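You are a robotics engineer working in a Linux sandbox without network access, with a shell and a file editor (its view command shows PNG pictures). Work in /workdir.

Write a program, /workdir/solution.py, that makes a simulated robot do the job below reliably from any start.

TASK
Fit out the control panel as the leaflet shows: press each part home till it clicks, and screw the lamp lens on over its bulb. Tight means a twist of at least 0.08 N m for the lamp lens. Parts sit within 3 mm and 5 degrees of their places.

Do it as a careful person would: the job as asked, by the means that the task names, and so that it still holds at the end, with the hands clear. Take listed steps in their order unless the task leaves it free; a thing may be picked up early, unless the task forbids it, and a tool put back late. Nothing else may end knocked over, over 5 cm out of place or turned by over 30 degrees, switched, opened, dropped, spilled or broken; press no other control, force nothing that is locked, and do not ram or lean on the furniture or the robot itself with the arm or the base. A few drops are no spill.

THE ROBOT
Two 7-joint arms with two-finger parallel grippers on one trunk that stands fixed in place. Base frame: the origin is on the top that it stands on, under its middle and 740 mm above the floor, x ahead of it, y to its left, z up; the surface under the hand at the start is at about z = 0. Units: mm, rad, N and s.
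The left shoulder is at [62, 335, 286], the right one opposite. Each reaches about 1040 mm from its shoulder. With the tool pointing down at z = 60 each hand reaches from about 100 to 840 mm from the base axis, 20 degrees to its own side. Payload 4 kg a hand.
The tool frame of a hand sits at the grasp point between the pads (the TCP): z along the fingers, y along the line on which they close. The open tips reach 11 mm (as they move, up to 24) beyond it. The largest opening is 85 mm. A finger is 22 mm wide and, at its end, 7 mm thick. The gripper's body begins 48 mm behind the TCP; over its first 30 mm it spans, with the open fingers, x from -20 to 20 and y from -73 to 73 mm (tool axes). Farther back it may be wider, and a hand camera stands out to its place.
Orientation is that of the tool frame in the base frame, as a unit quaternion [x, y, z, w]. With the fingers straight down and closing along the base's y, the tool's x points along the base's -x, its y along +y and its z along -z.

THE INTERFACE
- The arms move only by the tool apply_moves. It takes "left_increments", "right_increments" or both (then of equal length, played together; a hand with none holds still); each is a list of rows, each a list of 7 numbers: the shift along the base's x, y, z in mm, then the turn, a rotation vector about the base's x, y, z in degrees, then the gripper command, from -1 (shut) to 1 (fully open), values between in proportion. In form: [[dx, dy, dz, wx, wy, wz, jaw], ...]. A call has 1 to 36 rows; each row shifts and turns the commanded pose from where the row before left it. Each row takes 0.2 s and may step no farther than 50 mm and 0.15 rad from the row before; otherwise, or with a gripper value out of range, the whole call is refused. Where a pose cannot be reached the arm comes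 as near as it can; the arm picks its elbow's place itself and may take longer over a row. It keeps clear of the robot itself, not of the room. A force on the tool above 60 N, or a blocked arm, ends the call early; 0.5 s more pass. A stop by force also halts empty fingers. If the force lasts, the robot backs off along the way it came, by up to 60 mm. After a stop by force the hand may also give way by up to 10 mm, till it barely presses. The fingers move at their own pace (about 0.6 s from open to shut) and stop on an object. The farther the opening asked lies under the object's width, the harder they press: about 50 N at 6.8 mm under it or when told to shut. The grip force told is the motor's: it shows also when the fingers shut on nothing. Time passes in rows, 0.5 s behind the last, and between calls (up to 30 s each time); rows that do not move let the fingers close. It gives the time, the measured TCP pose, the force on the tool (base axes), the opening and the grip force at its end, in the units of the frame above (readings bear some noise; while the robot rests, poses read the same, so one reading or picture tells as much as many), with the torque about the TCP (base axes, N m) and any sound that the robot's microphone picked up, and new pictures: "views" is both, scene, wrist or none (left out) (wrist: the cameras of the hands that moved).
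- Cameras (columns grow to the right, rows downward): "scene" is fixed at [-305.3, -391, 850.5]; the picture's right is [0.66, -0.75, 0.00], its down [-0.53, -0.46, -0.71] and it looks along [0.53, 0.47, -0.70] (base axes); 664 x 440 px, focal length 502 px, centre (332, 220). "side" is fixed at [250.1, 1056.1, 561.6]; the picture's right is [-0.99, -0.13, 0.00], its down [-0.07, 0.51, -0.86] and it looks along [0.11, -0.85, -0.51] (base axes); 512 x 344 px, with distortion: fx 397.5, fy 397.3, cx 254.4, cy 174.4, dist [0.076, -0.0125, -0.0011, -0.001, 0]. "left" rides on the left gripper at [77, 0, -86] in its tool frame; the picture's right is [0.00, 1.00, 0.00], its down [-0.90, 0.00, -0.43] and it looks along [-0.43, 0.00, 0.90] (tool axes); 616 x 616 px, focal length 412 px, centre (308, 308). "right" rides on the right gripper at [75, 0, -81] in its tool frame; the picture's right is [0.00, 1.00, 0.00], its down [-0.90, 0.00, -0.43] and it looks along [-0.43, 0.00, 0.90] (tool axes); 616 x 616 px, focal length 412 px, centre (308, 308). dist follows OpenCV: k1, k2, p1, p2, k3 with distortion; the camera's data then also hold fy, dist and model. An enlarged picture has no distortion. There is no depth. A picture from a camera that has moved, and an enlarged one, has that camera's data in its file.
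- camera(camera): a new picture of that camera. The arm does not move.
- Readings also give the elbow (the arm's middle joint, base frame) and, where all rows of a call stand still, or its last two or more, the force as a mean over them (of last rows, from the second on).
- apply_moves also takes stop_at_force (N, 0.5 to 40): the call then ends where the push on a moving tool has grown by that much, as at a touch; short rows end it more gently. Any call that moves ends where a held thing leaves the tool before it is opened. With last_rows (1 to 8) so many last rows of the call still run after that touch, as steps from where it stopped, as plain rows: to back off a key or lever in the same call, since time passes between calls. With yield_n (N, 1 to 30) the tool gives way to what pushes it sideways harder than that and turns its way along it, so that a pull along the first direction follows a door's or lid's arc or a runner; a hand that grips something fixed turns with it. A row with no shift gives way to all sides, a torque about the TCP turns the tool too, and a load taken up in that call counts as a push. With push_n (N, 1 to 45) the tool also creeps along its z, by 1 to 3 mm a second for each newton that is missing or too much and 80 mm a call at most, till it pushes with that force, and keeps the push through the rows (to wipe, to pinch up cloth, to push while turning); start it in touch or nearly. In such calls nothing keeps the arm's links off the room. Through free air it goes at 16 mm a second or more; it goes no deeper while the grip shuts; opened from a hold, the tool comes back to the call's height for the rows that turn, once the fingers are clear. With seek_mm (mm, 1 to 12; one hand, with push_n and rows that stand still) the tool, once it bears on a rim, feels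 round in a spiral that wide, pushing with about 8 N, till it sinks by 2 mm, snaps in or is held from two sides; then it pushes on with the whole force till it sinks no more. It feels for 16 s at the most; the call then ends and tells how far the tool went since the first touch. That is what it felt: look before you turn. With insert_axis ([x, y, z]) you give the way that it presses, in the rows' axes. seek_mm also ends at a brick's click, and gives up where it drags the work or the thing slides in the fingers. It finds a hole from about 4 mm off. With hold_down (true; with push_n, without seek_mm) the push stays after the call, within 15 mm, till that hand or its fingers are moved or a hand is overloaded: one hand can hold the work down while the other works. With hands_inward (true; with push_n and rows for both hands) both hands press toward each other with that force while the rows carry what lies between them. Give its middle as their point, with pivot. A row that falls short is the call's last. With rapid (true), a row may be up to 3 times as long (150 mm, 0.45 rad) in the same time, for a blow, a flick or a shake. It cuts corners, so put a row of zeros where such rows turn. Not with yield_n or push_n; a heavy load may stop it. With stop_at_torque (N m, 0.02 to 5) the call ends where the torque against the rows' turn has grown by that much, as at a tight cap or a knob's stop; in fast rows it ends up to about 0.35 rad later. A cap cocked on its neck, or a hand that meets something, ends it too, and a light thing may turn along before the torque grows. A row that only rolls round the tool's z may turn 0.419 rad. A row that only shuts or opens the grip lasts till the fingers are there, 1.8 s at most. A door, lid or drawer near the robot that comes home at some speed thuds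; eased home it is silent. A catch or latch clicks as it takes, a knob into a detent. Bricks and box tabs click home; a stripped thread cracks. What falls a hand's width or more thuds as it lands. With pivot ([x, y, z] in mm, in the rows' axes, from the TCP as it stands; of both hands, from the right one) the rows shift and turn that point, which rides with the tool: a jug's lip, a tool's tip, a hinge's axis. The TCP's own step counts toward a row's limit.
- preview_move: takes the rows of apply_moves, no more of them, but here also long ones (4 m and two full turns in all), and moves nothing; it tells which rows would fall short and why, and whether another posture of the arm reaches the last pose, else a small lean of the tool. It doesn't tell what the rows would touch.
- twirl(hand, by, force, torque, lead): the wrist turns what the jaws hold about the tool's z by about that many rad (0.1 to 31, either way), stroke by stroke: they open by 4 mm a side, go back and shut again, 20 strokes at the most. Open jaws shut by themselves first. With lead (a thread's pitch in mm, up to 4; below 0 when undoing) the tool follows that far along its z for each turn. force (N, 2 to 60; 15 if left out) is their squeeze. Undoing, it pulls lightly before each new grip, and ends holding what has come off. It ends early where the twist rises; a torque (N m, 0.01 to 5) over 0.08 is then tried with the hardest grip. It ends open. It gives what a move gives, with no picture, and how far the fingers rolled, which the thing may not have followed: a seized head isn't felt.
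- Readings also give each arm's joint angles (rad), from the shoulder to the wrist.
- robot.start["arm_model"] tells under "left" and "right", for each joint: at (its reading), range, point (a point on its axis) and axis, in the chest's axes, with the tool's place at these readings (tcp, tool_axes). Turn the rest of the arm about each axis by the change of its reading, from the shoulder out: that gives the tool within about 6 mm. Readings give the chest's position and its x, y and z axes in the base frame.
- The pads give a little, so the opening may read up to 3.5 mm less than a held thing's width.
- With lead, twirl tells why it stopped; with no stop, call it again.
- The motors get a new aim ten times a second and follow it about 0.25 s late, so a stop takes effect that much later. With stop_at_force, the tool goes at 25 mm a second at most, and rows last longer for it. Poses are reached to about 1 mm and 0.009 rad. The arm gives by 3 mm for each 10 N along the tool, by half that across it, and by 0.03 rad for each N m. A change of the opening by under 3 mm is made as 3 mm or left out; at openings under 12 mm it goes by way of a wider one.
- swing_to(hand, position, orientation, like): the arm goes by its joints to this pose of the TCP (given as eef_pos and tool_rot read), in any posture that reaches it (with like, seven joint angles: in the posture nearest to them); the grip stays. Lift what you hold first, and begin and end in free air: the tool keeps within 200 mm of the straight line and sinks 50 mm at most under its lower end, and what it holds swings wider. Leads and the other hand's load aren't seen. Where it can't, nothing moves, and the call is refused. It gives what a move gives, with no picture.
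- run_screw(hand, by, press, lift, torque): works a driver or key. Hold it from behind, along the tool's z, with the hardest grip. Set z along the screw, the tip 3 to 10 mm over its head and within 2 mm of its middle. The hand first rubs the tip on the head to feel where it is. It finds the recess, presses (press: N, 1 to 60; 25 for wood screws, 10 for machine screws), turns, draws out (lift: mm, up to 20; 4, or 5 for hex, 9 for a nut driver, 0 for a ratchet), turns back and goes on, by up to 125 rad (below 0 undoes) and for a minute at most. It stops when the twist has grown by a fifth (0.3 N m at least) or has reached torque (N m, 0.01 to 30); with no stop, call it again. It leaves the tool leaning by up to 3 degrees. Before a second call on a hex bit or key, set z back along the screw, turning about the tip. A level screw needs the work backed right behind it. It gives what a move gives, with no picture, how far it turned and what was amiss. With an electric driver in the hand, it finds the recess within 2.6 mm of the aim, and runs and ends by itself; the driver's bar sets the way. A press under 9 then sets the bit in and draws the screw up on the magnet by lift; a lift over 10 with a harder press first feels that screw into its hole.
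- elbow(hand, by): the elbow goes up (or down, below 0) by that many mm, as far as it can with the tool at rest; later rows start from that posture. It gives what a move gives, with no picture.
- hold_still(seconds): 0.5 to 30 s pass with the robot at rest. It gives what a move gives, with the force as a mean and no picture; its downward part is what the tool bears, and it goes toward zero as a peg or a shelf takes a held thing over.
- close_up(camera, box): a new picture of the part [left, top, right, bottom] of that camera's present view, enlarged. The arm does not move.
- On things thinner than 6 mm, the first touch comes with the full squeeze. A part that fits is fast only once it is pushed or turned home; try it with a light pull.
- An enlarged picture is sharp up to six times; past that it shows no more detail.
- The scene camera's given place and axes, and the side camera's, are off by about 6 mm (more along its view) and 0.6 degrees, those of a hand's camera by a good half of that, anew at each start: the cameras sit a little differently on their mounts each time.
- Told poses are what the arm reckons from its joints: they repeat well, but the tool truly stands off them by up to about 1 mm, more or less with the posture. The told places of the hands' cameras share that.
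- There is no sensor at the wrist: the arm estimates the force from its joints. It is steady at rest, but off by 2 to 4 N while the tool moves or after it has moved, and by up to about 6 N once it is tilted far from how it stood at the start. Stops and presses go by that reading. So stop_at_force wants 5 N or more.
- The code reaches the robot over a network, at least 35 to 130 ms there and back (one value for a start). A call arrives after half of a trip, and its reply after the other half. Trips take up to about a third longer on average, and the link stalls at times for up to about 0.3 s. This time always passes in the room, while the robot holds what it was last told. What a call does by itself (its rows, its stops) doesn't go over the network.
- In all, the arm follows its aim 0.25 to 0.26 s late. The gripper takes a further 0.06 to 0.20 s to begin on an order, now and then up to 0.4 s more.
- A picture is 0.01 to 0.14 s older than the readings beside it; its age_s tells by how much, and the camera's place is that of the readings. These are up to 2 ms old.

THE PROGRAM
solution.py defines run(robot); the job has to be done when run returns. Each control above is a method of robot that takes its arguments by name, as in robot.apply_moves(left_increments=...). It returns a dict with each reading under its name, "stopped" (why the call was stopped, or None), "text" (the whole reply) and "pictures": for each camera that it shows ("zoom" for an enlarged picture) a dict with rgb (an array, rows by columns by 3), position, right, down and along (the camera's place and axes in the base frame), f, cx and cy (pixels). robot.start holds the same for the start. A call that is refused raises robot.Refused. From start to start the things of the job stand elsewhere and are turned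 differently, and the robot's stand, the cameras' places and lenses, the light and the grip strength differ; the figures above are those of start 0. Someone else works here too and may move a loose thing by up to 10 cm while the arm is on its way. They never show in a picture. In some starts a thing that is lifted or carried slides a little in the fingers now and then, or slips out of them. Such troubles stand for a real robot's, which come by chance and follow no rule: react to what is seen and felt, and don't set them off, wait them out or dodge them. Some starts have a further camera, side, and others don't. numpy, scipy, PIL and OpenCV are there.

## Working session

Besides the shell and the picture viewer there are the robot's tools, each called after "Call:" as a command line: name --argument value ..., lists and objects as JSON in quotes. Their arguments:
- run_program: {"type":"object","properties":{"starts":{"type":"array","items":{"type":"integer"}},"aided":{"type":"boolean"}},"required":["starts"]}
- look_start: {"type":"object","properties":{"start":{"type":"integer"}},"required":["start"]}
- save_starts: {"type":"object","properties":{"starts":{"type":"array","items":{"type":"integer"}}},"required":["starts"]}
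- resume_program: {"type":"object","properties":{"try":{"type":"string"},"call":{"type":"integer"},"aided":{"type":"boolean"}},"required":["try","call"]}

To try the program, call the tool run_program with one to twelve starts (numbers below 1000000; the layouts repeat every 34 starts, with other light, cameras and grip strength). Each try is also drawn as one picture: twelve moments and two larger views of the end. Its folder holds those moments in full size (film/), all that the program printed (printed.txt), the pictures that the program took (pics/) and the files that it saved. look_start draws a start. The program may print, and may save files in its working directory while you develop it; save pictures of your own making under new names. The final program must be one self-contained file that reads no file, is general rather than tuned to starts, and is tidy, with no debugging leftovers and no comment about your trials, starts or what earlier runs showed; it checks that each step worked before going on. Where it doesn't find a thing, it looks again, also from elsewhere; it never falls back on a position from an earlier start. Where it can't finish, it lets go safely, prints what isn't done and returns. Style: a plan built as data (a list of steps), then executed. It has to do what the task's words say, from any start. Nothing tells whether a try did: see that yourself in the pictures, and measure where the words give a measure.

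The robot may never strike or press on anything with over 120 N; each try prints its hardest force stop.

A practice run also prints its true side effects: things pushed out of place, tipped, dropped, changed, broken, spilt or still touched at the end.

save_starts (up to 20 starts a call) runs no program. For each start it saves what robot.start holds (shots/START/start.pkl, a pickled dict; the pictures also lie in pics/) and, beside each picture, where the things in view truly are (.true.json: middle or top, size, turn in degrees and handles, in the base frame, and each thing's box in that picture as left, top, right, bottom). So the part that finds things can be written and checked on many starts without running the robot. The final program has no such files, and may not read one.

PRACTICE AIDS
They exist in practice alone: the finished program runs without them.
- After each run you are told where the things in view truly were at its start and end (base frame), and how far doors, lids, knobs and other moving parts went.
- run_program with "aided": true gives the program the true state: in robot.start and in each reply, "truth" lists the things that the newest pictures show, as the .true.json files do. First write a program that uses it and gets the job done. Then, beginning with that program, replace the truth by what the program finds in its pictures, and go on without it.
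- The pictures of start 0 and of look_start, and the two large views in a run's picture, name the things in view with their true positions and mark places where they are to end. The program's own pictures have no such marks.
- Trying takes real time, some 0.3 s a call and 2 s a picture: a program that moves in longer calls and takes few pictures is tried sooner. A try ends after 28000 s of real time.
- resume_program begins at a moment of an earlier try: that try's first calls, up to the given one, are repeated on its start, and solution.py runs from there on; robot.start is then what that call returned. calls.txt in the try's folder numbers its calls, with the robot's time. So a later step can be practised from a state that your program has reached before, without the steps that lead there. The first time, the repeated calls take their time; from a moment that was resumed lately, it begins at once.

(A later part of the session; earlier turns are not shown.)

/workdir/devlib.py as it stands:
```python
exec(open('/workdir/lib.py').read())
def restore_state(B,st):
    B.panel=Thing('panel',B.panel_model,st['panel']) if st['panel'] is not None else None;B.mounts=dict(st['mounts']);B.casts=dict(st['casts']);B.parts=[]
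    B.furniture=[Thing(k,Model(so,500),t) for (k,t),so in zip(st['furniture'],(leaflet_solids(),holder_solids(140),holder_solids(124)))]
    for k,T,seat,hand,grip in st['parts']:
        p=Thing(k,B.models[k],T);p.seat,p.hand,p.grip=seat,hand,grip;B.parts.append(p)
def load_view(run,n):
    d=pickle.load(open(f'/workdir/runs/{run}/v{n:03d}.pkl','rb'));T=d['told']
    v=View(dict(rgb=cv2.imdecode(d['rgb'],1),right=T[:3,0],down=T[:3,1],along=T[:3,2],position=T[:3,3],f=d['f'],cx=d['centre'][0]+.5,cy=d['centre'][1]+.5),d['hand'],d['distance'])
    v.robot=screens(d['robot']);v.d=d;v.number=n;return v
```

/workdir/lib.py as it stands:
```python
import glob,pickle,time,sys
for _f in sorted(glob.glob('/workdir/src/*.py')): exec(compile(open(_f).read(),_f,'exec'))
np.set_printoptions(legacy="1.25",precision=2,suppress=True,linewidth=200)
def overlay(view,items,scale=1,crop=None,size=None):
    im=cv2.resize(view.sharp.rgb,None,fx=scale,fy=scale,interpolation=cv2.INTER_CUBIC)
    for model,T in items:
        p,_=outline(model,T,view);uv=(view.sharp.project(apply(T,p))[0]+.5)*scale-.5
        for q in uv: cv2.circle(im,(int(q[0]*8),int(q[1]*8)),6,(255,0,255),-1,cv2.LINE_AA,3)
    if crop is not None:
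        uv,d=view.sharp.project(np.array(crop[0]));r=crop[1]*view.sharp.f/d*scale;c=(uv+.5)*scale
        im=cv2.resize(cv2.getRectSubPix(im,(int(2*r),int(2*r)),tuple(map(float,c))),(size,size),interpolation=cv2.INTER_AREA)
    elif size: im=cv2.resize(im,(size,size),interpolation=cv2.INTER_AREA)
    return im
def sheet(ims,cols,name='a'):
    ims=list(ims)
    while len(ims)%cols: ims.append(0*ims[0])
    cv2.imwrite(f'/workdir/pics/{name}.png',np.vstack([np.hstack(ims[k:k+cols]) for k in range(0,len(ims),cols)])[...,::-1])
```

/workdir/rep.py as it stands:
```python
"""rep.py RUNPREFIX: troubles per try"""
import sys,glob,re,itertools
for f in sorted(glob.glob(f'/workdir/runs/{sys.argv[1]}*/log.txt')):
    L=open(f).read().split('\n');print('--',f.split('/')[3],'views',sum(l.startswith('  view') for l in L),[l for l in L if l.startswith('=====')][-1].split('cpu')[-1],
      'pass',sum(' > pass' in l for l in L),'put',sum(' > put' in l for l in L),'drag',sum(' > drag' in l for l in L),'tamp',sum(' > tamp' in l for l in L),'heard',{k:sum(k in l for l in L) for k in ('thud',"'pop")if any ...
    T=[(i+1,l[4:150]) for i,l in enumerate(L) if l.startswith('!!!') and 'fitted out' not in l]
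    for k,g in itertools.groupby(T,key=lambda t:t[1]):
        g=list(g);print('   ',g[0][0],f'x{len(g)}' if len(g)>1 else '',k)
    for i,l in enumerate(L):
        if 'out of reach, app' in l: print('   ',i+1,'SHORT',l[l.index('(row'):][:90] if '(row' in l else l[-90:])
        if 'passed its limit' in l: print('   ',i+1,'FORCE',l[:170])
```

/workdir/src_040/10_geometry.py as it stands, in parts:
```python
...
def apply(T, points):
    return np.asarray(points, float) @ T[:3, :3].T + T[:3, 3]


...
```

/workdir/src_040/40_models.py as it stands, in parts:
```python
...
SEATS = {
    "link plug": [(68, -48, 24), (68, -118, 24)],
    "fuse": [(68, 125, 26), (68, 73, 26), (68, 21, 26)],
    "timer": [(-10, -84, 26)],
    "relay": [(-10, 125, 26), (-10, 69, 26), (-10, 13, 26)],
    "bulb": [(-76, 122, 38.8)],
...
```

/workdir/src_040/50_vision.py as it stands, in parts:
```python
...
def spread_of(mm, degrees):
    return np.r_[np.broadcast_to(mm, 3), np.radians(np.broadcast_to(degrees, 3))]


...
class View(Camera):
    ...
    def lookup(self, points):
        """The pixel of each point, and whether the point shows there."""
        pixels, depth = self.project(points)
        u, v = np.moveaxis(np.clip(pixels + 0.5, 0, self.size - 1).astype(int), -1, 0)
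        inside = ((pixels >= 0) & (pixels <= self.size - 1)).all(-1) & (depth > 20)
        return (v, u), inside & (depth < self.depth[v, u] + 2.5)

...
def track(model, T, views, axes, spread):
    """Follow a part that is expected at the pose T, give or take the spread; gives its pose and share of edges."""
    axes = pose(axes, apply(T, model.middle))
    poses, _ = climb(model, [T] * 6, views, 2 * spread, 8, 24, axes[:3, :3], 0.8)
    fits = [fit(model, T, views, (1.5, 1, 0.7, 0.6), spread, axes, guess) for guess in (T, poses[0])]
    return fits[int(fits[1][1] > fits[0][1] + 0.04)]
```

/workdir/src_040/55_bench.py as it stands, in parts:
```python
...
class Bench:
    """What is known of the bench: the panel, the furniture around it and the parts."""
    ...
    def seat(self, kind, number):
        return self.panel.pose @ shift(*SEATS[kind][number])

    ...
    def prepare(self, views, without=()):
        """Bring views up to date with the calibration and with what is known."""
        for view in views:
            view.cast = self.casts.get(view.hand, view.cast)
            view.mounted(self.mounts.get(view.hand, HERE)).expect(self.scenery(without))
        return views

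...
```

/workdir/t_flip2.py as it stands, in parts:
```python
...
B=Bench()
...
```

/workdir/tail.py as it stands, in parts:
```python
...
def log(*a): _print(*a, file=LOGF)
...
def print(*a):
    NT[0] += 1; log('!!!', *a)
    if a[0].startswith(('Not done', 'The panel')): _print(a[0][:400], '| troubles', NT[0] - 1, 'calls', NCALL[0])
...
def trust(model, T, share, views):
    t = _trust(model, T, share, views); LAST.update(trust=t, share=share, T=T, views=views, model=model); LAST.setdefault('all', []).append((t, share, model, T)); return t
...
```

```bash
cd /workdir && sed -i 's/^Work.sits=.*/Work.misfit=lambda self,part,hand:np.zeros(6)/' dry.py && timeout 550 python3 dry.py 25 runs/021_start25/ck/77.pkl; tail -12 dry/25/log.txt
```

```text
The panel is fitted out. | troubles 0 calls 420
25 sim 716 calls 420 cpu 62
  [412 701s] apply right d[ -0.    0.  -15.3] n8 jaw0 {'stop_at_force': 10} -> [ 243.5 -137.6   52.2] F[0. 0. 0.] w40.0/0  [('heard', None), ('fingers rolled', 18)]
  [413 703s] apply right d[0. 0. 0.] n8 jaw0 {'push_n': 20} -> [ 243.5 -137.6   52.2] F[0. 0. 0.] w40.0/0  [('heard', 'snap'), ('fingers rolled', 18)]
  [414 705s] apply right d[0. 0. 0.] n8 jaw0 {'push_n': 6} -> [ 243.5 -137.6   52.2] F[0. 0. 0.] w40.0/0  [('heard', 'snap'), ('fingers rolled', 18)]
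  [415 706s] apply right d[0. 0. 0.] n1 jaw50  -> [ 243.5 -137.6   52.2] F[0. 0. 0.] w50.0/0  [('heard', None), ('fingers rolled', 18)]
  [416 707s] apply right d[ 0.  0. 15.] n3 jaw50 {'stop_at_force': 25} -> [ 243.5 -137.6   67.2] F[0. 0. 0.] w50.0/0  [('heard', None), ('fingers rolled', 18)]
  [417 708s] apply right d[-0.   0.  56.3] n2 jaw50  -> [ 243.5 -137.6  123.5] F[0. 0. 0.] w50.0/0  [('heard', None), ('fingers rolled', 18)]
===== look the panel over cpu 62 call 417
  [418 711s] apply right d[  86.5 -422.4  216.5] n13 jaw50  -> [ 330. -560.  340.] F[0. 0. 0.] w50.0/0  [('heard', None), ('fingers rolled', 18)]
  [419 715s] apply left d[  -8.3 -578.6  -23.8] n15 jaw37  -> [321.7 -18.6 316.2] F[0. 0. 0.] w37.0/0  [('heard', None), ('fingers rolled', 18)]
  [420 716s] apply left d[0. 0. 0.] n1 jaw85  -> [321.7 -18.6 316.2] F[0. 0. 0.] w85.2/0  [('heard', None), ('fingers rolled', 18)]
===== take the hands clear cpu 62 call 420
!!! The panel is fitted out.
```

Call:
run_program --starts '[1077,1050,1095,1057,1058,121,1020,1021]' --aided true

```text
start 1077: the program ran to its end; ended at 1190 s after 601 calls; force stops 0; side effects: none; picture: runs/041_start1077/film.png
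truly, at the start (base frame, mm): porcelain fuse middle [314.0, 455.0, 12.0], turned -87.0 degrees; porcelain fuse middle [393.0, 180.0, 12.0], turned 88.0 degrees; porcelain fuse middle [17.0, 201.0, 12.0], turned -96.0 degrees; link plug middle [397.0, 352.0, 7.0], turned 85.0 degrees; link plug middle [225.0, 238.0, 7.0], turned -98.0 degrees; blue relay middle [185.0, -366.0, 11.0], turned 112.0 degrees; blue relay middle [347.0, -438.0, 11.0], turned -86.0 degrees; blue relay middle [394.0, -226.0, 11.0], turned 174.0 degrees; brake timer middle [331.0, -210.0, 22.0], turned -48.0 degrees; pilot bulb middle [438.0, -402.0, 7.0], turned 62.0 degrees; lamp lens middle [297.0, 174.0, 15.0], turned 154.0 degrees; green button head middle [451.0, -211.0, 8.0], turned -84.0 degrees; black button head middle [489.0, -269.0, 8.0], turned 49.0 degrees; red button head middle [106.0, -63.0, 12.0], turned 11.0 degrees; relay holder middle [324.0, -336.0, 9.0], turned -86.0 degrees; leaflet middle [596.0, 61.0, 133.0], turned -87.0 degrees
truly, at the end (base frame, mm): porcelain fuse middle [388.0, 105.0, 35.0], turned 90.0 degrees; porcelain fuse middle [388.0, 1.0, 35.0], turned 90.0 degrees; porcelain fuse middle [388.0, 53.0, 35.0], turned -90.0 degrees; link plug middle [388.0, -138.0, 30.0], turned 90.0 degrees; link plug middle [388.0, -68.0, 30.0], turned 90.0 degrees; blue relay middle [310.0, -7.0, 40.0], turned 90.0 degrees; blue relay middle [310.0, 49.0, 40.0], turned 90.0 degrees; blue relay middle [310.0, 105.0, 40.0], turned 90.0 degrees; brake timer middle [310.0, -104.0, 47.0], turned -90.0 degrees; pilot bulb middle [244.0, 102.0, 42.0], turned -94.0 degrees; lamp lens middle [244.0, 102.0, 46.0], turned 64.0 degrees; green button head middle [244.0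, 22.0, 38.0], turned -24.0 degrees; black button head middle [244.0, -58.0, 38.0], turned 109.0 degrees; red button head middle [244.0, -138.0, 42.0], turned -19.0 degrees; leaflet middle [596.0, 61.0, 133.0], turned -87.0 degrees; fuse holder middle [311.0, 303.0, 9.0], turned -88.0 degrees
The panel is fitted out. | troubles 1 calls 600

start 1050: the program ran to its end; ended at 1377 s after 696 calls; force stops 0; side effects: none; picture: runs/041_start1050/film.png
truly, at the start (base frame, mm): porcelain fuse middle [507.0, 558.0, 12.0], turned -8.0 degrees; porcelain fuse middle [263.0, 369.0, 12.0], turned -8.0 degrees; porcelain fuse middle [364.0, 583.0, 12.0], turned 145.0 degrees; link plug middle [416.0, 353.0, 19.0], turned 178.0 degrees; link plug middle [140.0, 450.0, 7.0], turned 22.0 degrees; blue relay middle [454.0, -58.0, 11.0], turned -177.0 degrees; blue relay middle [435.0, 66.0, 30.0], turned 111.0 degrees; blue relay middle [280.0, -267.0, 11.0], turned -150.0 degrees; brake timer middle [470.0, -159.0, 22.0], turned 79.0 degrees; pilot bulb middle [552.0, -74.0, 7.0], turned 176.0 degrees; lamp lens middle [402.0, 439.0, 15.0], turned -109.0 degrees; green button head middle [97.0, -83.0, 8.0], turned -106.0 degrees; black button head middle [205.0, -38.0, 8.0], turned -68.0 degrees; relay holder middle [330.0, -130.0, 9.0], turned -90.0 degrees; leaflet middle [588.0, 214.0, 133.0], turned -86.0 degrees; fuse holder middle [268.0, 528.0, 9.0], turned -81.0 degrees
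truly, at the end (base frame, mm): porcelain fuse middle [388.0, 305.0, 35.0], turned 90.0 degrees; porcelain fuse middle [388.0, 253.0, 35.0], turned -90.0 degrees; porcelain fuse middle [388.0, 201.0, 35.0], turned -90.0 degrees; link plug middle [388.0, 62.0, 30.0], turned 90.0 degrees; link plug middle [388.0, 132.0, 30.0], turned 90.0 degrees; blue relay middle [310.0, 305.0, 40.0], turned 90.0 degrees; blue relay middle [310.0, 249.0, 40.0], turned 90.0 degrees; blue relay middle [310.0, 193.0, 40.0], turned -90.0 degrees; brake timer middle [310.0, 96.0, 47.0], turned -90.0 degrees; lamp lens middle [244.0, 302.0, 46.0], turned -173.0 degrees; green button head middle [244.0, 222.0, 38.0], turned -75.0 degrees; red button head middle [244.0, 62.0, 42.0], turned -164.0 degrees; leaflet middle [588.0, 214.0, 133.0], turned -86.0 degrees; leaflet middle [569.0, -750.0, 133.0], turned -90.0 degrees; cork gasket middle [315.0, -840.0, 16.0], turned -90.0 degrees; gasket rest middle [315.0, -840.0, 7.0], turned -90.0 degrees
The panel is fitted out. | troubles 1 calls 693

start 1095: the program ran to its end; ended at 1336 s after 690 calls; force stops 0; side effects: none; picture: runs/041_start1095/film.png
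truly, at the start (base frame, mm): porcelain fuse middle [327.0, 326.0, 12.0], turned 147.0 degrees; porcelain fuse middle [243.0, 85.0, 12.0], turned -99.0 degrees; porcelain fuse middle [157.0, 208.0, 12.0], turned 169.0 degrees; link plug middle [385.0, 98.0, 7.0], turned 144.0 degrees; link plug middle [121.0, 63.0, 7.0], turned -73.0 degrees; blue relay middle [148.0, -160.0, 11.0], turned -162.0 degrees; blue relay middle [290.0, -302.0, 11.0], turned 172.0 degrees; blue relay middle [146.0, -360.0, 11.0], turned -127.0 degrees; brake timer middle [38.0, -517.0, 22.0], turned -62.0 degrees; pilot bulb middle [362.0, -216.0, 11.0], turned 41.0 degrees; lamp lens middle [458.0, 127.0, 15.0], turned 36.0 degrees; green button head middle [165.0, -431.0, 8.0], turned -59.0 degrees; black button head middle [285.0, -600.0, 8.0], turned 48.0 degrees; red button head middle [131.0, -261.0, 12.0], turned -146.0 degrees; relay holder middle [330.0, -430.0, 9.0], turned -90.0 degrees; leaflet middle [608.0, -140.0, 133.0], turned -88.0 degrees
truly, at the end (base frame, mm): porcelain fuse middle [388.0, -47.0, 35.0], turned 90.0 degrees; porcelain fuse middle [388.0, -99.0, 35.0], turned 90.0 degrees; porcelain fuse middle [388.0, 5.0, 35.0], turned -90.0 degrees; link plug middle [388.0, -168.0, 30.0], turned 90.0 degrees; link plug middle [388.0, -238.0, 30.0], turned 90.0 degrees; blue relay middle [310.0, 5.0, 40.0], turned 90.0 degrees; blue relay middle [310.0, -51.0, 40.0], turned -90.0 degrees; blue relay middle [310.0, -107.0, 40.0], turned 90.0 degrees; brake timer middle [310.0, -204.0, 47.0], turned -90.0 degrees; pilot bulb middle [244.0, 2.0, 42.0], turned -169.0 degrees; lamp lens middle [244.0, 2.0, 46.0], turned 91.0 degrees; green button head middle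 [244.0, -78.0, 38.0], turned -90.0 degrees; black button head middle [244.0, -158.0, 38.0], turned 78.0 degrees; red button head middle [244.0, -238.0, 42.0], turned -146.0 degrees; leaflet middle [608.0, -140.0, 133.0], turned -88.0 degrees; relay holder middle [330.0, -430.0, 9.0], turned -90.0 degrees
The panel is fitted out. | troubles 0 calls 687

start 1057: the program ran to its end; ended at 1235 s after 639 calls; force stops 0; side effects: none; picture: runs/041_start1057/film.png
truly, at the start (base frame, mm): porcelain fuse middle [491.0, 289.0, 12.0], turned 172.0 degrees; porcelain fuse middle [163.0, 12.0, 12.0], turned -121.0 degrees; porcelain fuse middle [421.0, 228.0, 12.0], turned -35.0 degrees; link plug middle [160.0, 327.0, 7.0], turned 115.0 degrees; link plug middle [236.0, 422.0, 7.0], turned -65.0 degrees; blue relay middle [234.0, -388.0, 11.0], turned 79.0 degrees; blue relay middle [451.0, -398.0, 11.0], turned -116.0 degrees; blue relay middle [351.0, -200.0, 11.0], turned -150.0 degrees; brake timer middle [121.0, -96.0, 22.0], turned 39.0 degrees; pilot bulb middle [241.0, -451.0, 7.0], turned 103.0 degrees; lamp lens middle [111.0, 257.0, 15.0], turned -79.0 degrees; green button head middle [230.0, -320.0, 8.0], turned -27.0 degrees; black button head middle [102.0, -193.0, 8.0], turned -31.0 degrees; red button head middle [221.0, -226.0, 12.0], turned 107.0 degrees; leaflet middle [578.0, -112.0, 133.0], turned -96.0 degrees; relay holder middle [330.0, -330.0, 9.0], turned -90.0 degrees
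truly, at the end (base frame, mm): porcelain fuse middle [388.0, 1.0, 35.0], turned 90.0 degrees; porcelain fuse middle [388.0, 53.0, 35.0], turned 90.0 degrees; porcelain fuse middle [388.0, 105.0, 35.0], turned 90.0 degrees; link plug middle [388.0, -138.0, 30.0], turned 90.0 degrees; link plug middle [388.0, -68.0, 30.0], turned -90.0 degrees; blue relay middle [310.0, 105.0, 40.0], turned 90.0 degrees; blue relay middle [310.0, 49.0, 40.0], turned -90.0 degrees; blue relay middle [310.0, -7.0, 40.0], turned -90.0 degrees; brake timer middle [310.0, -104.0, 47.0], turned -90.0 degrees; pilot bulb middle [244.0, 102.0, 42.0], turned -79.0 degrees; lamp lens middle [244.0, 102.0, 46.0], turned 169.0 degrees; green button head middle [244.0, 22.0, 38.0], turned 2.0 degrees; black button head middle [244.0, -58.0, 38.0], turned -1.0 degrees; red button head middle [244.0, -138.0, 42.0], turned 107.0 degrees; leaflet middle [578.0, -112.0, 133.0], turned -96.0 degrees; relay holder middle [331.0, -330.0, 9.0], turned -90.0 degrees
The panel is fitted out. | troubles 0 calls 637

start 1058: the program ran to its end; ended at 1236 s after 622 calls; force stops 0; side effects: none; picture: runs/041_start1058/film.png
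truly, at the start (base frame, mm): porcelain fuse middle [437.0, 135.0, 12.0], turned 57.0 degrees; porcelain fuse middle [492.0, 251.0, 12.0], turned 45.0 degrees; link plug middle [178.0, 137.0, 7.0], turned -116.0 degrees; link plug middle [132.0, 92.0, 7.0], turned 14.0 degrees; blue relay middle [359.0, -505.0, 11.0], turned -92.0 degrees; blue relay middle [426.0, -377.0, 11.0], turned -49.0 degrees; blue relay middle [302.0, -264.0, 11.0], turned 66.0 degrees; brake timer middle [463.0, -462.0, 22.0], turned 91.0 degrees; pilot bulb middle [424.0, -301.0, 7.0], turned -125.0 degrees; lamp lens middle [219.0, 374.0, 15.0], turned -138.0 degrees; green button head middle [99.0, -82.0, 8.0], turned 75.0 degrees; black button head middle [213.0, -322.0, 8.0], turned -73.0 degrees; red button head middle [155.0, -459.0, 12.0], turned -5.0 degrees; leaflet middle [587.0, -144.0, 133.0], turned -95.0 degrees; relay holder middle [330.0, -380.0, 9.0], turned -90.0 degrees; fuse holder middle [285.0, 240.0, 9.0], turned -90.0 degrees
truly, at the end (base frame, mm): porcelain fuse middle [388.0, 3.0, 35.0], turned 90.0 degrees; porcelain fuse middle [388.0, -49.0, 35.0], turned 90.0 degrees; porcelain fuse middle [388.0, 55.0, 35.0], turned 90.0 degrees; link plug middle [388.0, -188.0, 30.0], turned 90.0 degrees; link plug middle [388.0, -118.0, 30.0], turned 90.0 degrees; blue relay middle [310.0, -57.0, 40.0], turned -90.0 degrees; blue relay middle [310.0, -1.0, 40.0], turned -90.0 degrees; blue relay middle [310.0, 55.0, 40.0], turned -90.0 degrees; brake timer middle [310.0, -154.0, 47.0], turned -90.0 degrees; pilot bulb middle [244.0, 52.0, 42.0], turned -120.0 degrees; lamp lens middle [244.0, 52.0, 46.0], turned 76.0 degrees; green button head middle [244.0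, -28.0, 38.0], turned 105.0 degrees; black button head middle [244.0, -108.0, 38.0], turned -44.0 degrees; red button head middle [244.0, -188.0, 42.0], turned 56.0 degrees; leaflet middle [587.0, -144.0, 133.0], turned -95.0 degrees; relay holder middle [330.0, -380.0, 9.0], turned -90.0 degrees
The panel is fitted out. | troubles 1 calls 616

start 121: the program ran to its end; ended at 1250 s after 652 calls; force stops 0; side effects: none; picture: runs/041_start121/film.png
truly, at the start (base frame, mm): porcelain fuse middle [29.0, 212.0, 12.0], turned -114.0 degrees; porcelain fuse middle [501.0, 340.0, 12.0], turned -58.0 degrees; porcelain fuse middle [159.0, 114.0, 12.0], turned -18.0 degrees; link plug middle [392.0, 208.0, 15.0], turned 147.0 degrees; link plug middle [319.0, 216.0, 7.0], turned -109.0 degrees; blue relay middle [471.0, -219.0, 11.0], turned -126.0 degrees; blue relay middle [370.0, -169.0, 11.0], turned -122.0 degrees; blue relay middle [298.0, -96.0, 19.0], turned -180.0 degrees; brake timer middle [129.0, -18.0, 22.0], turned 80.0 degrees; pilot bulb middle [247.0, -433.0, 7.0], turned -175.0 degrees; lamp lens middle [425.0, 293.0, 15.0], turned -160.0 degrees; green button head middle [283.0, -166.0, 8.0], turned 79.0 degrees; black button head middle [151.0, -225.0, 8.0], turned 46.0 degrees; red button head middle [167.0, -388.0, 12.0], turned 21.0 degrees; leaflet middle [583.0, 63.0, 133.0], turned -92.0 degrees; relay holder middle [330.0, -280.0, 9.0], turned -90.0 degrees
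truly, at the end (base frame, mm): porcelain fuse middle [388.0, 155.0, 35.0], turned 90.0 degrees; porcelain fuse middle [388.0, 103.0, 35.0], turned 90.0 degrees; porcelain fuse middle [388.0, 51.0, 35.0], turned -90.0 degrees; link plug middle [388.0, -18.0, 30.0], turned -90.0 degrees; link plug middle [388.0, -88.0, 30.0], turned 90.0 degrees; blue relay middle [310.0, 155.0, 40.0], turned 90.0 degrees; blue relay middle [310.0, 99.0, 40.0], turned 90.0 degrees; blue relay middle [310.0, 43.0, 40.0], turned -90.0 degrees; brake timer middle [310.0, -54.0, 47.0], turned -90.0 degrees; pilot bulb middle [244.0, 152.0, 42.0], turned -20.0 degrees; lamp lens middle [244.0, 152.0, 46.0], turned 95.0 degrees; green button head middle [244.0, 72.0, 38.0], turned 109.0 degrees; black button head middle [244.0, -8.0, 38.0], turned 75.0 degrees; red button head middle [244.0, -88.0, 42.0], turned -9.0 degrees; leaflet middle [583.0, 63.0, 133.0], turned -92.0 degrees; relay holder middle [330.0, -280.0, 9.0], turned -90.0 degrees
The panel is fitted out. | troubles 1 calls 650

start 1020: the program ran to its end; ended at 1190 s after 633 calls; force stops 0; side effects: none; picture: runs/041_start1020/film.png
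truly, at the start (base frame, mm): porcelain fuse middle [413.0, 554.0, 12.0], turned 123.0 degrees; porcelain fuse middle [343.0, 365.0, 12.0], turned -103.0 degrees; porcelain fuse middle [103.0, 153.0, 12.0], turned -21.0 degrees; link plug middle [453.0, 594.0, 7.0], turned 174.0 degrees; link plug middle [216.0, 383.0, 7.0], turned -153.0 degrees; blue relay middle [169.0, 120.0, 11.0], turned -109.0 degrees; blue relay middle [163.0, -100.0, 11.0], turned 33.0 degrees; blue relay middle [140.0, 7.0, 11.0], turned -145.0 degrees; brake timer middle [461.0, 53.0, 29.0], turned -4.0 degrees; pilot bulb middle [317.0, -9.0, 7.0], turned -18.0 degrees; lamp lens middle [494.0, 404.0, 15.0], turned -157.0 degrees; green button head middle [209.0, -39.0, 8.0], turned 46.0 degrees; black button head middle [111.0, -223.0, 8.0], turned -9.0 degrees; red button head middle [301.0, -313.0, 12.0], turned -109.0 degrees; leaflet middle [581.0, 143.0, 133.0], turned -90.0 degrees; relay holder middle [330.0, -130.0, 9.0], turned -90.0 degrees
truly, at the end (base frame, mm): porcelain fuse middle [388.0, 253.0, 35.0], turned -90.0 degrees; porcelain fuse middle [388.0, 305.0, 35.0], turned -90.0 degrees; porcelain fuse middle [388.0, 201.0, 35.0], turned -90.0 degrees; link plug middle [388.0, 132.0, 30.0], turned 90.0 degrees; link plug middle [388.0, 62.0, 30.0], turned -90.0 degrees; blue relay middle [310.0, 305.0, 40.0], turned -90.0 degrees; blue relay middle [310.0, 249.0, 40.0], turned -90.0 degrees; blue relay middle [310.0, 193.0, 40.0], turned -90.0 degrees; brake timer middle [310.0, 96.0, 48.0], turned -90.0 degrees; lamp lens middle [244.0, 302.0, 46.0], turned -145.0 degrees; green button head middle [244.0, 222.0, 38.0], turned 46.0 degrees; black button head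 middle [244.0, 142.0, 38.0], turned -10.0 degrees; red button head middle [244.0, 62.0, 42.0], turned -109.0 degrees; leaflet middle [581.0, 143.0, 133.0], turned -90.0 degrees; leaflet middle [569.0, -750.0, 133.0], turned -90.0 degrees; cork gasket middle [315.0, -840.0, 16.0], turned -90.0 degrees
The panel is fitted out. | troubles 1 calls 629

start 1021: the program ran to its end; ended at 1326 s after 672 calls; force stops 0; side effects: none; picture: runs/041_start1021/film.png
truly, at the start (base frame, mm): porcelain fuse middle [253.0, 339.0, 12.0], turned 40.0 degrees; porcelain fuse middle [107.0, -102.0, 12.0], turned -28.0 degrees; porcelain fuse middle [21.0, 128.0, 12.0], turned 167.0 degrees; link plug middle [133.0, 142.0, 7.0], turned 90.0 degrees; link plug middle [491.0, 201.0, 7.0], turned -111.0 degrees; blue relay middle [408.0, -521.0, 11.0], turned 70.0 degrees; blue relay middle [170.0, -157.0, 11.0], turned 84.0 degrees; blue relay middle [152.0, -492.0, 11.0], turned -12.0 degrees; brake timer middle [421.0, -358.0, 22.0], turned 73.0 degrees; pilot bulb middle [322.0, -255.0, 15.0], turned 117.0 degrees; lamp lens middle [424.0, 167.0, 15.0], turned 41.0 degrees; green button head middle [456.0, -446.0, 8.0], turned 64.0 degrees; black button head middle [298.0, -315.0, 8.0], turned 143.0 degrees; red button head middle [285.0, -579.0, 12.0], turned -40.0 degrees; leaflet middle [574.0, -179.0, 133.0], turned -90.0 degrees; relay holder middle [330.0, -430.0, 9.0], turned -90.0 degrees
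truly, at the end (base frame, mm): porcelain fuse middle [388.0, -99.0, 35.0], turned -90.0 degrees; porcelain fuse middle [388.0, -47.0, 35.0], turned 90.0 degrees; porcelain fuse middle [388.0, 5.0, 35.0], turned 90.0 degrees; link plug middle [388.0, -238.0, 30.0], turned 90.0 degrees; link plug middle [388.0, -168.0, 30.0], turned 90.0 degrees; blue relay middle [310.0, -107.0, 40.0], turned 90.0 degrees; blue relay middle [310.0, 5.0, 40.0], turned 90.0 degrees; blue relay middle [310.0, -51.0, 40.0], turned -90.0 degrees; brake timer middle [310.0, -204.0, 47.0], turned -90.0 degrees; pilot bulb middle [244.0, 2.0, 42.0], turned -169.0 degrees; lamp lens middle [244.0, 2.0, 46.0], turned 92.0 degrees; green button head middle [244.0, -78.0, 38.0], turned 154.0 degrees; black button head middle [244.0, -158.0, 38.0], turned -113.0 degrees; red button head middle [244.0, -238.0, 42.0], turned -11.0 degrees; leaflet middle [574.0, -179.0, 133.0], turned -90.0 degrees; relay holder middle [330.0, -430.0, 9.0], turned -90.0 degrees
The panel is fitted out. | troubles 2 calls 671
```

```bash
cd /workdir; python3 rep.py 041; cat > lo.py <<'E'
import sys,glob,re,collections
import numpy as np
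D=collections.defaultdict(list)
for f in sorted(glob.glob(f'runs/{sys.argv[1]}*/log.txt')):
    s=open(f).read();s=s[s.index('===== look the panel'):]
    for m in re.finditer(r'misfit (.*?) v\[(\d+)\] trust (\S+) share (\S+)',s): D[m[1]].append(float(m[3]))
    print(f,s.count('misfit'))
for k,v in D.items(): print(k,np.sort(v))
E
python3 lo.py 041; sed -n '/===== look the panel/,$p' runs/041_start1050/log.txt | cut -c1-200 | grep -v '  view'
```

```text
-- 041_start1020 views 86  167 call 629 pass 11 put 0 drag 0 tamp 0 heard {}
    340  press in relay 1 of 3: the right hand closed to 0 mm, not on the relay as planned
-- 041_start1021 views 97  201 call 668 pass 10 put 2 drag 1 tamp 0 heard {}
    108  press in link plug 1 of 2: the right hand met something on its way to the bulb
    408  press in the timer: the timer has shifted in the fingers
-- 041_start1050 views 94  196 call 693 pass 10 put 2 drag 0 tamp 1 heard {}
    191  press in fuse 1 of 3: the fuse isn't where it was
-- 041_start1057 views 88  182 call 637 pass 14 put 3 drag 0 tamp 0 heard {}
-- 041_start1058 views 87  182 call 616 pass 11 put 0 drag 0 tamp 0 heard {}
    204  press in fuse 2 of 3: the fuse isn't where it was
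-- 041_start1077 views 86  168 call 599 pass 12 put 0 drag 0 tamp 0 heard {}
    359  press in relay 2 of 3: the relay has left the left hand
-- 041_start1095 views 104  199 call 687 pass 11 put 1 drag 0 tamp 0 heard {}
-- 041_start121 views 87  174 call 650 pass 12 put 3 drag 0 tamp 0 heard {}
    84  press in link plug 1 of 2: the left hand met something on its way to the link plug
runs/041_start1020/log.txt 13
runs/041_start1021/log.txt 13
runs/041_start1050/log.txt 13
runs/041_start1057/log.txt 13
runs/041_start1058/log.txt 13
runs/041_start1077/log.txt 13
runs/041_start1095/log.txt 13
runs/041_start121/log.txt 13
red button [1.45 1.46 1.46 1.46 1.46 1.47 1.47 1.48]
link plug [0.65 0.66 0.67 0.67 0.69 0.7  0.71 0.71 0.71 0.72 0.72 0.73 0.74 0.74
 0.76 0.77]
green button [1.42 1.43 1.44 1.44 1.44 1.45 1.46 1.46]
lens [1.34 1.35 1.35 1.35 1.36 1.38 1.39 1.41]
relay [1.06 1.12 1.15 1.16 1.17 1.18 1.18 1.19 1.19 1.19 1.22 1.22 1.23 1.23
 1.23 1.23 1.24 1.24 1.24 1.24 1.26 1.26 1.27 1.3 ]
fuse [0.69 0.7  0.7  0.71 0.72 0.72 0.72 0.73 0.74 0.75 0.75 0.77 0.78 0.79
 0.79 0.8  0.8  0.8  0.8  0.81 0.81 0.81 0.82 0.86]
timer [0.77 0.91 0.91 0.92 0.92 0.94 0.96 1.  ]
black button [0.55 0.56 0.57 0.58 0.59 0.59 0.61 0.62]
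===== look the panel over cpu 191 call 665
  [666 1356s] swing left   -> [320.8 182.7 316.4] F[-2. -2. -2.] w49.9/0  
  [667 1358s] apply left d[0. 0. 0.] n1 jaw85  -> [320.8 182.7 316.3] F[-2. -2. -2.] w84.9/0  
  misfit red button v[82] trust 1.46 share 0.96 moved [-0.4 -0.3  0.2] turned 0.6 TRUTH off [-0.1 -0.1 -0.3] tilt 0/0 [ 0.   0.1  0.7  0.1 -0.5  0. ]
  misfit lens v[83] trust 1.35 share 0.96 moved [-0.1 -0.1  0.1] turned 0.2 TRUTH off [ 0.   0.1 -0.4] tilt 0/0 [-0.2  0.2  0.4 -0.1  0.1  0. ]
  misfit link plug v[84] trust 0.72 share 0.87 moved [ 0.3 -0.4 -0.1] turned 0.4 TRUTH off [-0.6  0.6 -0.3] tilt 0/0 [-0.1  0.1  0.1 -0.2 -0.4  0.1]
  misfit link plug v[85] trust 0.73 share 0.92 moved [ 0.3 -0.3  0.9] turned 0.8 TRUTH off [-0.5  0.8 -0.5] tilt 0/1 [ 0.  -0.1  1.1 -0.7 -0.4  0. ]
  misfit relay v[86] trust 1.18 share 0.90 moved [ 0.2 -0.3  0.8] turned 0.5 TRUTH off [-0.2  0.4  0.1] tilt 0/0 [-0.1  0.1  0.6  0.2  0.4 -0.1]
  misfit relay v[87] trust 1.24 share 0.98 moved [ 0.2 -0.4  0.8] turned 0.7 TRUTH off [-0.   0.5  0.1] tilt 0/0 [-0.2  0.   0.7  0.5  0.5 -0.1]
  misfit relay v[88] trust 1.23 share 0.94 moved [ 0.4 -0.2 -1. ] turned 0.4 TRUTH off [-0.8  0.2  0.3] tilt 0/0 [-0.1  0.  -1.1  0.3 -0.2  0.1]
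  misfit fuse v[89] trust 0.80 share 0.90 moved [ 0.5 -0.2  1. ] turned 0.8 TRUTH off [-0.6 -0.1 -0.1] tilt 0/0 [0.3 0.2 1.7 0.9 0.2 0. ]
  misfit fuse v[90] trust 0.81 share 0.86 moved [ 0.6 -0.1 -2.3] turned 1.6 TRUTH off [-0.7  0.1  0.1] tilt 0/0 [-0.5 -0.6 -2.1 -1.6  0.1 -0.2]
  misfit timer v[91] trust 0.77 share 0.81 moved [-0.  -0.1  0.2] turned 0.1 TRUTH off [-0.   0.  -0.8] tilt 0/0 [-0.2  0.1  0.2  0.  -0.1  0.2]
  misfit black button v[92] trust 0.59 share 0.90 moved [-0.1  0.3  1.4] turned 0.0 TRUTH off [ 0.4 -0.3 -0.4] tilt 0/0 [-0.3  0.5  1.3  0.  -0.1  0. ]
  misfit green button v[93] trust 1.46 share 0.97 moved [0.1 0.  0.8] turned 0.1 TRUTH off [-0.2 -0.1  0. ] tilt 0/0 [ 0.2  0.1  1.  -0.1 -0.1 -0. ]
  misfit fuse v[94] trust 0.71 share 0.81 moved [ 0.5 -0.2 -1.1] turned 0.3 TRUTH off [-0.7  0.2  0. ] tilt 0/0 [-0.4  0.  -1.2  0.2  0.1  0.1]
===== take the hands clear cpu 196 call 693
!!! The panel is fitted out.
```

View /workdir/runs/041_start1050/film.png

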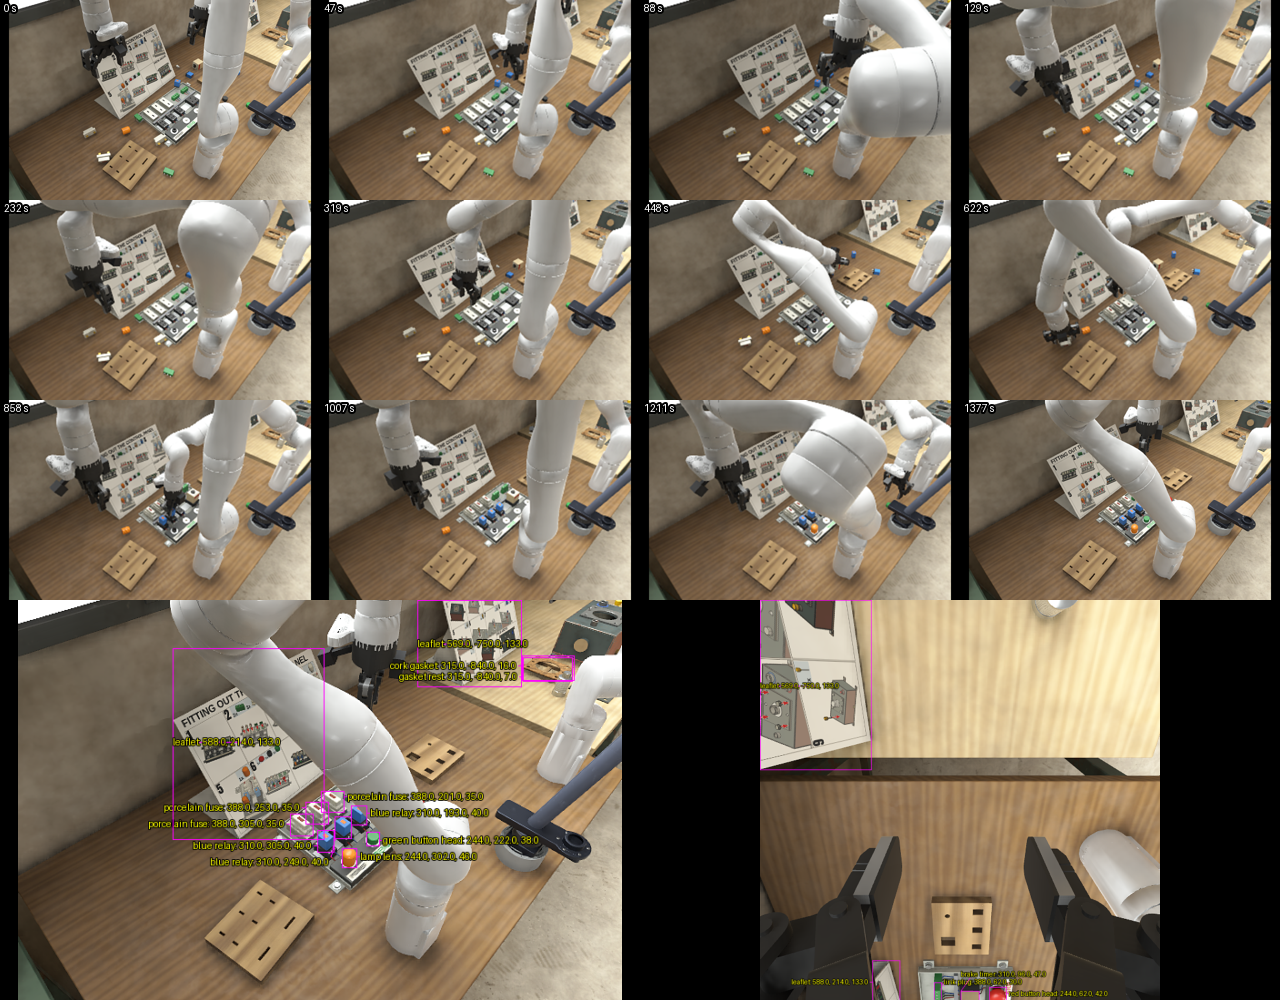

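```bash
cd /workdir && sed -n 1,60p dbg.py
```

```text
exec(open('/workdir/devlib.py').read());exec(open('/workdir/fake.py').read())
import os
def at(run,call):
    while not os.path.exists(f'/workdir/runs/{run}/ck/{call}.pkl'): call-=1
    st,jaw,exits,barred,*rd=pickle.load(open(f'/workdir/runs/{run}/ck/{call}.pkl','rb'))
    r=Fake(int(run.split('start')[1])%34);w=Work(r);restore_state(w.bench,st);w.rig.jaw=jaw
    if rd: w.rig.reading=r.r=dict(r.r,**rd[0])
    for p in w.bench.parts:
        if p.hand: w.rig.loads[p.hand]=p
    return w
def part_of(w,kind): return w.bench.loose(kind)[0]
```

```bash
cd /workdir && cat devlib.py | head -40
```

```text
exec(open('/workdir/lib.py').read())
def restore_state(B,st):
    B.panel=Thing('panel',B.panel_model,st['panel']) if st['panel'] is not None else None;B.mounts=dict(st['mounts']);B.casts=dict(st['casts']);B.parts=[]
    B.furniture=[Thing(k,Model(so,500),t) for (k,t),so in zip(st['furniture'],(leaflet_solids(),holder_solids(140),holder_solids(124)))]
    for k,T,seat,hand,grip in st['parts']:
        p=Thing(k,B.models[k],T);p.seat,p.hand,p.grip=seat,hand,grip;B.parts.append(p)
def load_view(run,n):
    d=pickle.load(open(f'/workdir/runs/{run}/v{n:03d}.pkl','rb'));T=d['told']
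    v=View(dict(rgb=cv2.imdecode(d['rgb'],1),right=T[:3,0],down=T[:3,1],along=T[:3,2],position=T[:3,3],f=d['f'],cx=d['centre'][0]+.5,cy=d['centre'][1]+.5),d['hand'],d['distance'])
    v.robot=screens(d['robot']);v.d=d;v.number=n;return v
```

```bash
cd /workdir && cat > t_empty.py <<'E'
exec(open('/workdir/devlib.py').read())
import re,collections,sys
D=collections.defaultdict(list)
for run in ('041_start1050','041_start1077','041_start121'):
    s=open(f'runs/{run}/log.txt').read()
    aims=[int(m[1]) for m in re.finditer(r'inspect_held [a-z ]+ v\[(\d+)\] .*\n  aim',s)]
    for n in aims:
        v=load_view(run,n);B=Bench();restore_state(B,v.d['state'])
        for kind in SEATS:
            for k in range(len(SEATS[kind])):
                if any((p.kind,p.seat)==(kind,k) for p in B.parts) or any(p.kind==kind and p.hand for p in B.parts): continue
                home=B.seat(kind,k);m=B.models[kind];B.prepare([v])
                if v.lookup(apply(home,m.points))[1].mean()<0.95: continue
                T,share=track(m,home,[v],home[:3,:3],spread_of((0.4,0.4,3),1));D[kind].append(round(float(B.trust(m,T,share,[v])),2))
for k,v in D.items(): print(k,sorted(v))
E
timeout 550 python3 t_empty.py
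```

```text
(no output)
```

```bash
cd /workdir && grep -n -B2 '  aim' runs/041_start1050/log.txt | head -8 | cut -c1-200; sed -n '/^class View/,/^def /p' src/50_vision.py
```

```text
121-  view 29 right [388. 132.  39.]
122-  inspect_held link plug v[29] trust 1.01 share 0.79 moved [-0.3  0.4  1.1] turned 0.7 TRUTH off [-1.1  0.4 -0.1] tilt 1/0 
123:  aim link plug shift [-0.2  0.3  0.3] tool [387.8 133.   50.4] slant 1
--
173-  view 33 right [388.  62.  39.]
174-  inspect_held link plug v[33] trust 1.02 share 0.79 moved [-0.5 -0.1  0.3] turned 1.8 TRUTH off [-0.7  0.3 -0. ] tilt 2/1 
175:  aim link plug shift [-0.1  0.5  0.2] tool [388.1  64.1  51. ] slant 2
--
class View(Camera):
    """A picture at the resolution for searching, and what the known things lead one to expect in its pixels."""

    def __init__(self, picture, hand, distance):
        axes = np.column_stack([picture[name] for name in ("right", "down", "along")])
        self.told = pose(Rotation.from_matrix(axes).as_matrix(), picture["position"])
        rgb, centre = np.ascontiguousarray(picture["rgb"][..., :3]), np.array([picture["cx"], picture["cy"]])
        self.sharp = Camera(self.told, picture["f"], centre - 0.5, rgb)
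        shrink = max(1, round(0.5 * picture["f"] / distance))
        rgb = cv2.resize(rgb, None, fx=1 / shrink, fy=1 / shrink, interpolation=cv2.INTER_AREA)
        super().__init__(self.told, picture["f"] / shrink, centre / shrink - 0.5, rgb)
        self.hand, self.scale, self.cast, self.robot, self.open_light = hand, self.f / distance, np.zeros(2), [], True
        self.edges = self.edge_maps()

    def mounted(self, mount):
        self.pose = self.sharp.pose = self.told @ mount
        return self

    def lookup(self, points):
        """The pixel of each point, and whether the point shows there."""
        pixels, depth = self.project(points)
        u, v = np.moveaxis(np.clip(pixels + 0.5, 0, self.size - 1).astype(int), -1, 0)
        inside = ((pixels >= 0) & (pixels <= self.size - 1)).all(-1) & (depth > 20)
        return (v, u), inside & (depth < self.depth[v, u] + 2.5)

    def edge_maps(self):
        """Per bearing of an edge's normal, how near each pixel lies to such an edge, less what is usual around it."""
        image = cv2.GaussianBlur(cv2.log(self.rgb.astype(np.float32) + 30), (0, 0), 0.8)
        dx, dy = (cv2.Sobel(image, -1, *order, scale=1 / 8) for order in ((1, 0), (0, 1)))
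        xx, yy, xy = (dx * dx).mean(2), (dy * dy).mean(2), (dx * dy).mean(2)
        angle, slope = 0.5 * np.arctan2(2 * xy, xx - yy), 1000 * np.sqrt(xx + yy)
        found = cv2.Canny(*((slope * wave(angle)).astype(np.int16) for wave in (np.cos, np.sin)), 22, 45, L2gradient=True)
        maps, window = [], 2 * int(12 * self.scale) + 1
        for k in range(BEARINGS):
            apart = (found == 0) | (np.cos(2 * angle - 2 * math.pi * k / BEARINGS) < 0.75)
            distance = cv2.distanceTransform(apart.astype(np.uint8), cv2.DIST_L2, 3)
            distance = np.minimum(distance / max(1.2, 0.9 * self.scale), 50)
            near = 0.7 / (1 + distance ** 2) + 0.45 / (1 + (distance / 3) ** 2)
            maps.append((100 * (near - cv2.blur(near, (window, window)) - 0.15)).astype(np.int8))
        return np.array(maps)

    def expect(self, things):
        """Work out depth and material in each pixel from (solids, pose) pairs."""
        self.depth = np.full(self.size[::-1], 3000, np.float32)
        self.label = np.full(self.size[::-1], UNKNOWN, np.uint8)
        for solids, T in things + self.robot:
            self.draw(solids, T)
        a, b, light = self.tones()
        light = light - self.lighting(a, b, light)
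        blown = np.clip((self.rgb.min(2) - np.float32(238)) / 14, 0, 1)
        self.tone = tone_index(a * (1 - blown), b * (1 - blown), light + blown * np.maximum(0.95 - light, 0))
        return self.explain()

    def draw(self, solids, T):
        eye = apply(inverse(T), self.eye)
        for solid in solids:
            pixels, depth = self.project(apply(T, solid.corners))
            left, top = np.clip(pixels.min(0), 0, self.size).astype(int)
            right, bottom = np.clip(pixels.max(0) + 2, 0, self.size).astype(int)
            if depth.max() < 20 or right - left < 2 or bottom - top < 2:
                continue
            columns, rows = (right - left + 1) // 2, (bottom - top + 1) // 2
            grid = np.stack(np.meshgrid(left - 0.5 + (np.arange(columns) + 0.5) * (right - left) / columns,
                                        top - 0.5 + (np.arange(rows) + 0.5) * (bottom - top) / rows), -1)
            depth = solid.entry(eye, self.rays(grid).reshape(-1, 3) @ T[:3, :3]).reshape(rows, columns)
            depth = cv2.resize(depth.astype(np.float32), (right - left, bottom - top), interpolation=cv2.INTER_NEAREST_EXACT)
            nearer = depth < self.depth[top:bottom, left:right] + 0.3
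            self.depth[top:bottom, left:right][nearer] = depth[nearer]
            self.label[top:bottom, left:right][nearer] = MATERIALS.index(solid.material) if solid.material else UNKNOWN

    def tones(self):
        """Two ratios between the colours, and the brightness, all as logarithms. A clipped colour counts as the brightest."""
        rgb = cv2.GaussianBlur(self.rgb.astype(np.float32), (0, 0), 0.6)
        levels = cv2.log(rgb + 12) - np.float32([self.cast[0], 0, -self.cast[1]])
        red, green, blue = cv2.split(np.where(rgb > 248, levels.max(2, keepdims=True), levels))
        return red - green, green - blue, (red + green + blue) / 3

    def hues(self, mask):
        """The colour ratios of the well exposed pixels in a mask, as the camera gives them."""
        return np.dstack(self.tones()[:2])[mask & (self.rgb.min(2) > 30) & (self.rgb.max(2) < 250)] + self.cast

    def lighting(self, a, b, light):
        """How bright the bench's wood would be around each pixel."""
        usual = np.array([(*COLOURS[name][:2], ALBEDO.get(name, np.nan)) for name in MATERIALS] + [(0, 0, np.nan)], np.float32)
        miss = np.dstack([a, b, light])[::6, ::6] - usual[self.label[::6, ::6]]
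        level = miss[..., 2]
        known = np.isfinite(level) & (np.hypot(miss[..., 0], miss[..., 1]) < 0.15)
        if known.mean() < 0.08:
            return np.float32(np.median(light) - 0.2)
        field = np.full_like(level, np.median(level[known]))
        level = np.where(known, level, field)
        for tolerance, blur in ((0.3, 22 * self.scale), (0.15, 14 * self.scale), (0.1, 8 * self.scale)):
            weight = known / (1 + ((level - field) / tolerance) ** 2) ** 2 + np.float32(1e-3)
            field = cv2.GaussianBlur(weight * level, (0, 0), blur) / cv2.GaussianBlur(weight, (0, 0), blur)
        return cv2.resize(field, tuple(map(int, self.size)))

    def explain(self):
        """How well each pixel suits what is expected there or just beside it, as a logarithm."""
        usual = np.zeros(self.label.shape, np.float32)
        for k in np.flatnonzero(np.bincount(self.label.ravel())):
            near = cv2.dilate((self.label == k).astype(np.uint8), np.ones((5, 5), np.uint8)) > 0
            suits = 0.8
            if k < UNKNOWN:
                suits = SUITS[k, UP if MATERIALS[k] in ("wood", "paper") else ANY_SLOPE].take(self.tone[near])
            usual[near] = np.maximum(usual[near], suits)
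        self.usual = np.log((usual if self.open_light else 0 * usual + 0.15) + np.float32(0.2))
        return self

    def reach(self, x, y, z):
        """For points in the camera's axes: their pixels' flat indices, and whether they show."""
        scale = np.float32(self.f) / np.maximum(z, 20)
        u, v = x * scale + np.float32(self.centre[0] + 0.5), y * scale + np.float32(self.centre[1] + 0.5)
        inside = (u >= 0) & (u < self.size[0]) & (v >= 0) & (v < self.size[1]) & (z > 20)
        index = (v.astype(np.int32) * int(self.size[0]) + u.astype(np.int32)) * inside
        return index, inside & (z < self.depth.take(index) + 2.5)


def evidence(model, poses, view):
```

```bash
cd /workdir && sed -i 's/if v.lookup(apply(home,m.points))\[1\].mean()<0.95: continue/if v.lookup(apply(home,m.points[m.points[:,2]>0.6*m.high[2]]))[1].mean()<0.9: continue/' t_empty.py && timeout 550 python3 t_empty.py
```

```text
bulb [-0.03, -0.03, -0.01]
```

```bash
cd /workdir && python3 - <<'E'
s=open('t_empty.py').read()
s=s.replace("for n in aims:","for n in range(3,9):").replace("restore_state(B,v.d['state'])","restore_state(B,load_view(run,22).d['state'])")
s=s.replace("print(k,sorted(v))","print(k,len(v),np.percentile(v,[0,50,90,100]).round(2))")
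open('t_empty.py','w').write(s)
E
timeout 550 python3 t_empty.py
```

```text
link plug 16 [-0.41 -0.06  0.    0.08]
fuse 35 [-0.36 -0.19 -0.05 -0.02]
timer 15 [-0.81 -0.65 -0.47 -0.42]
relay 45 [-0.73 -0.58 -0.46 -0.39]
bulb 12 [-0.73 -0.57 -0.44 -0.42]
lens 11 [-1.07 -0.93 -0.87 -0.85]
green button 18 [-1.17 -0.96 -0.94 -0.92]
black button 18 [-1.08 -0.84 -0.77 -0.71]
red button 12 [-1.1  -0.94 -0.85 -0.83]
```

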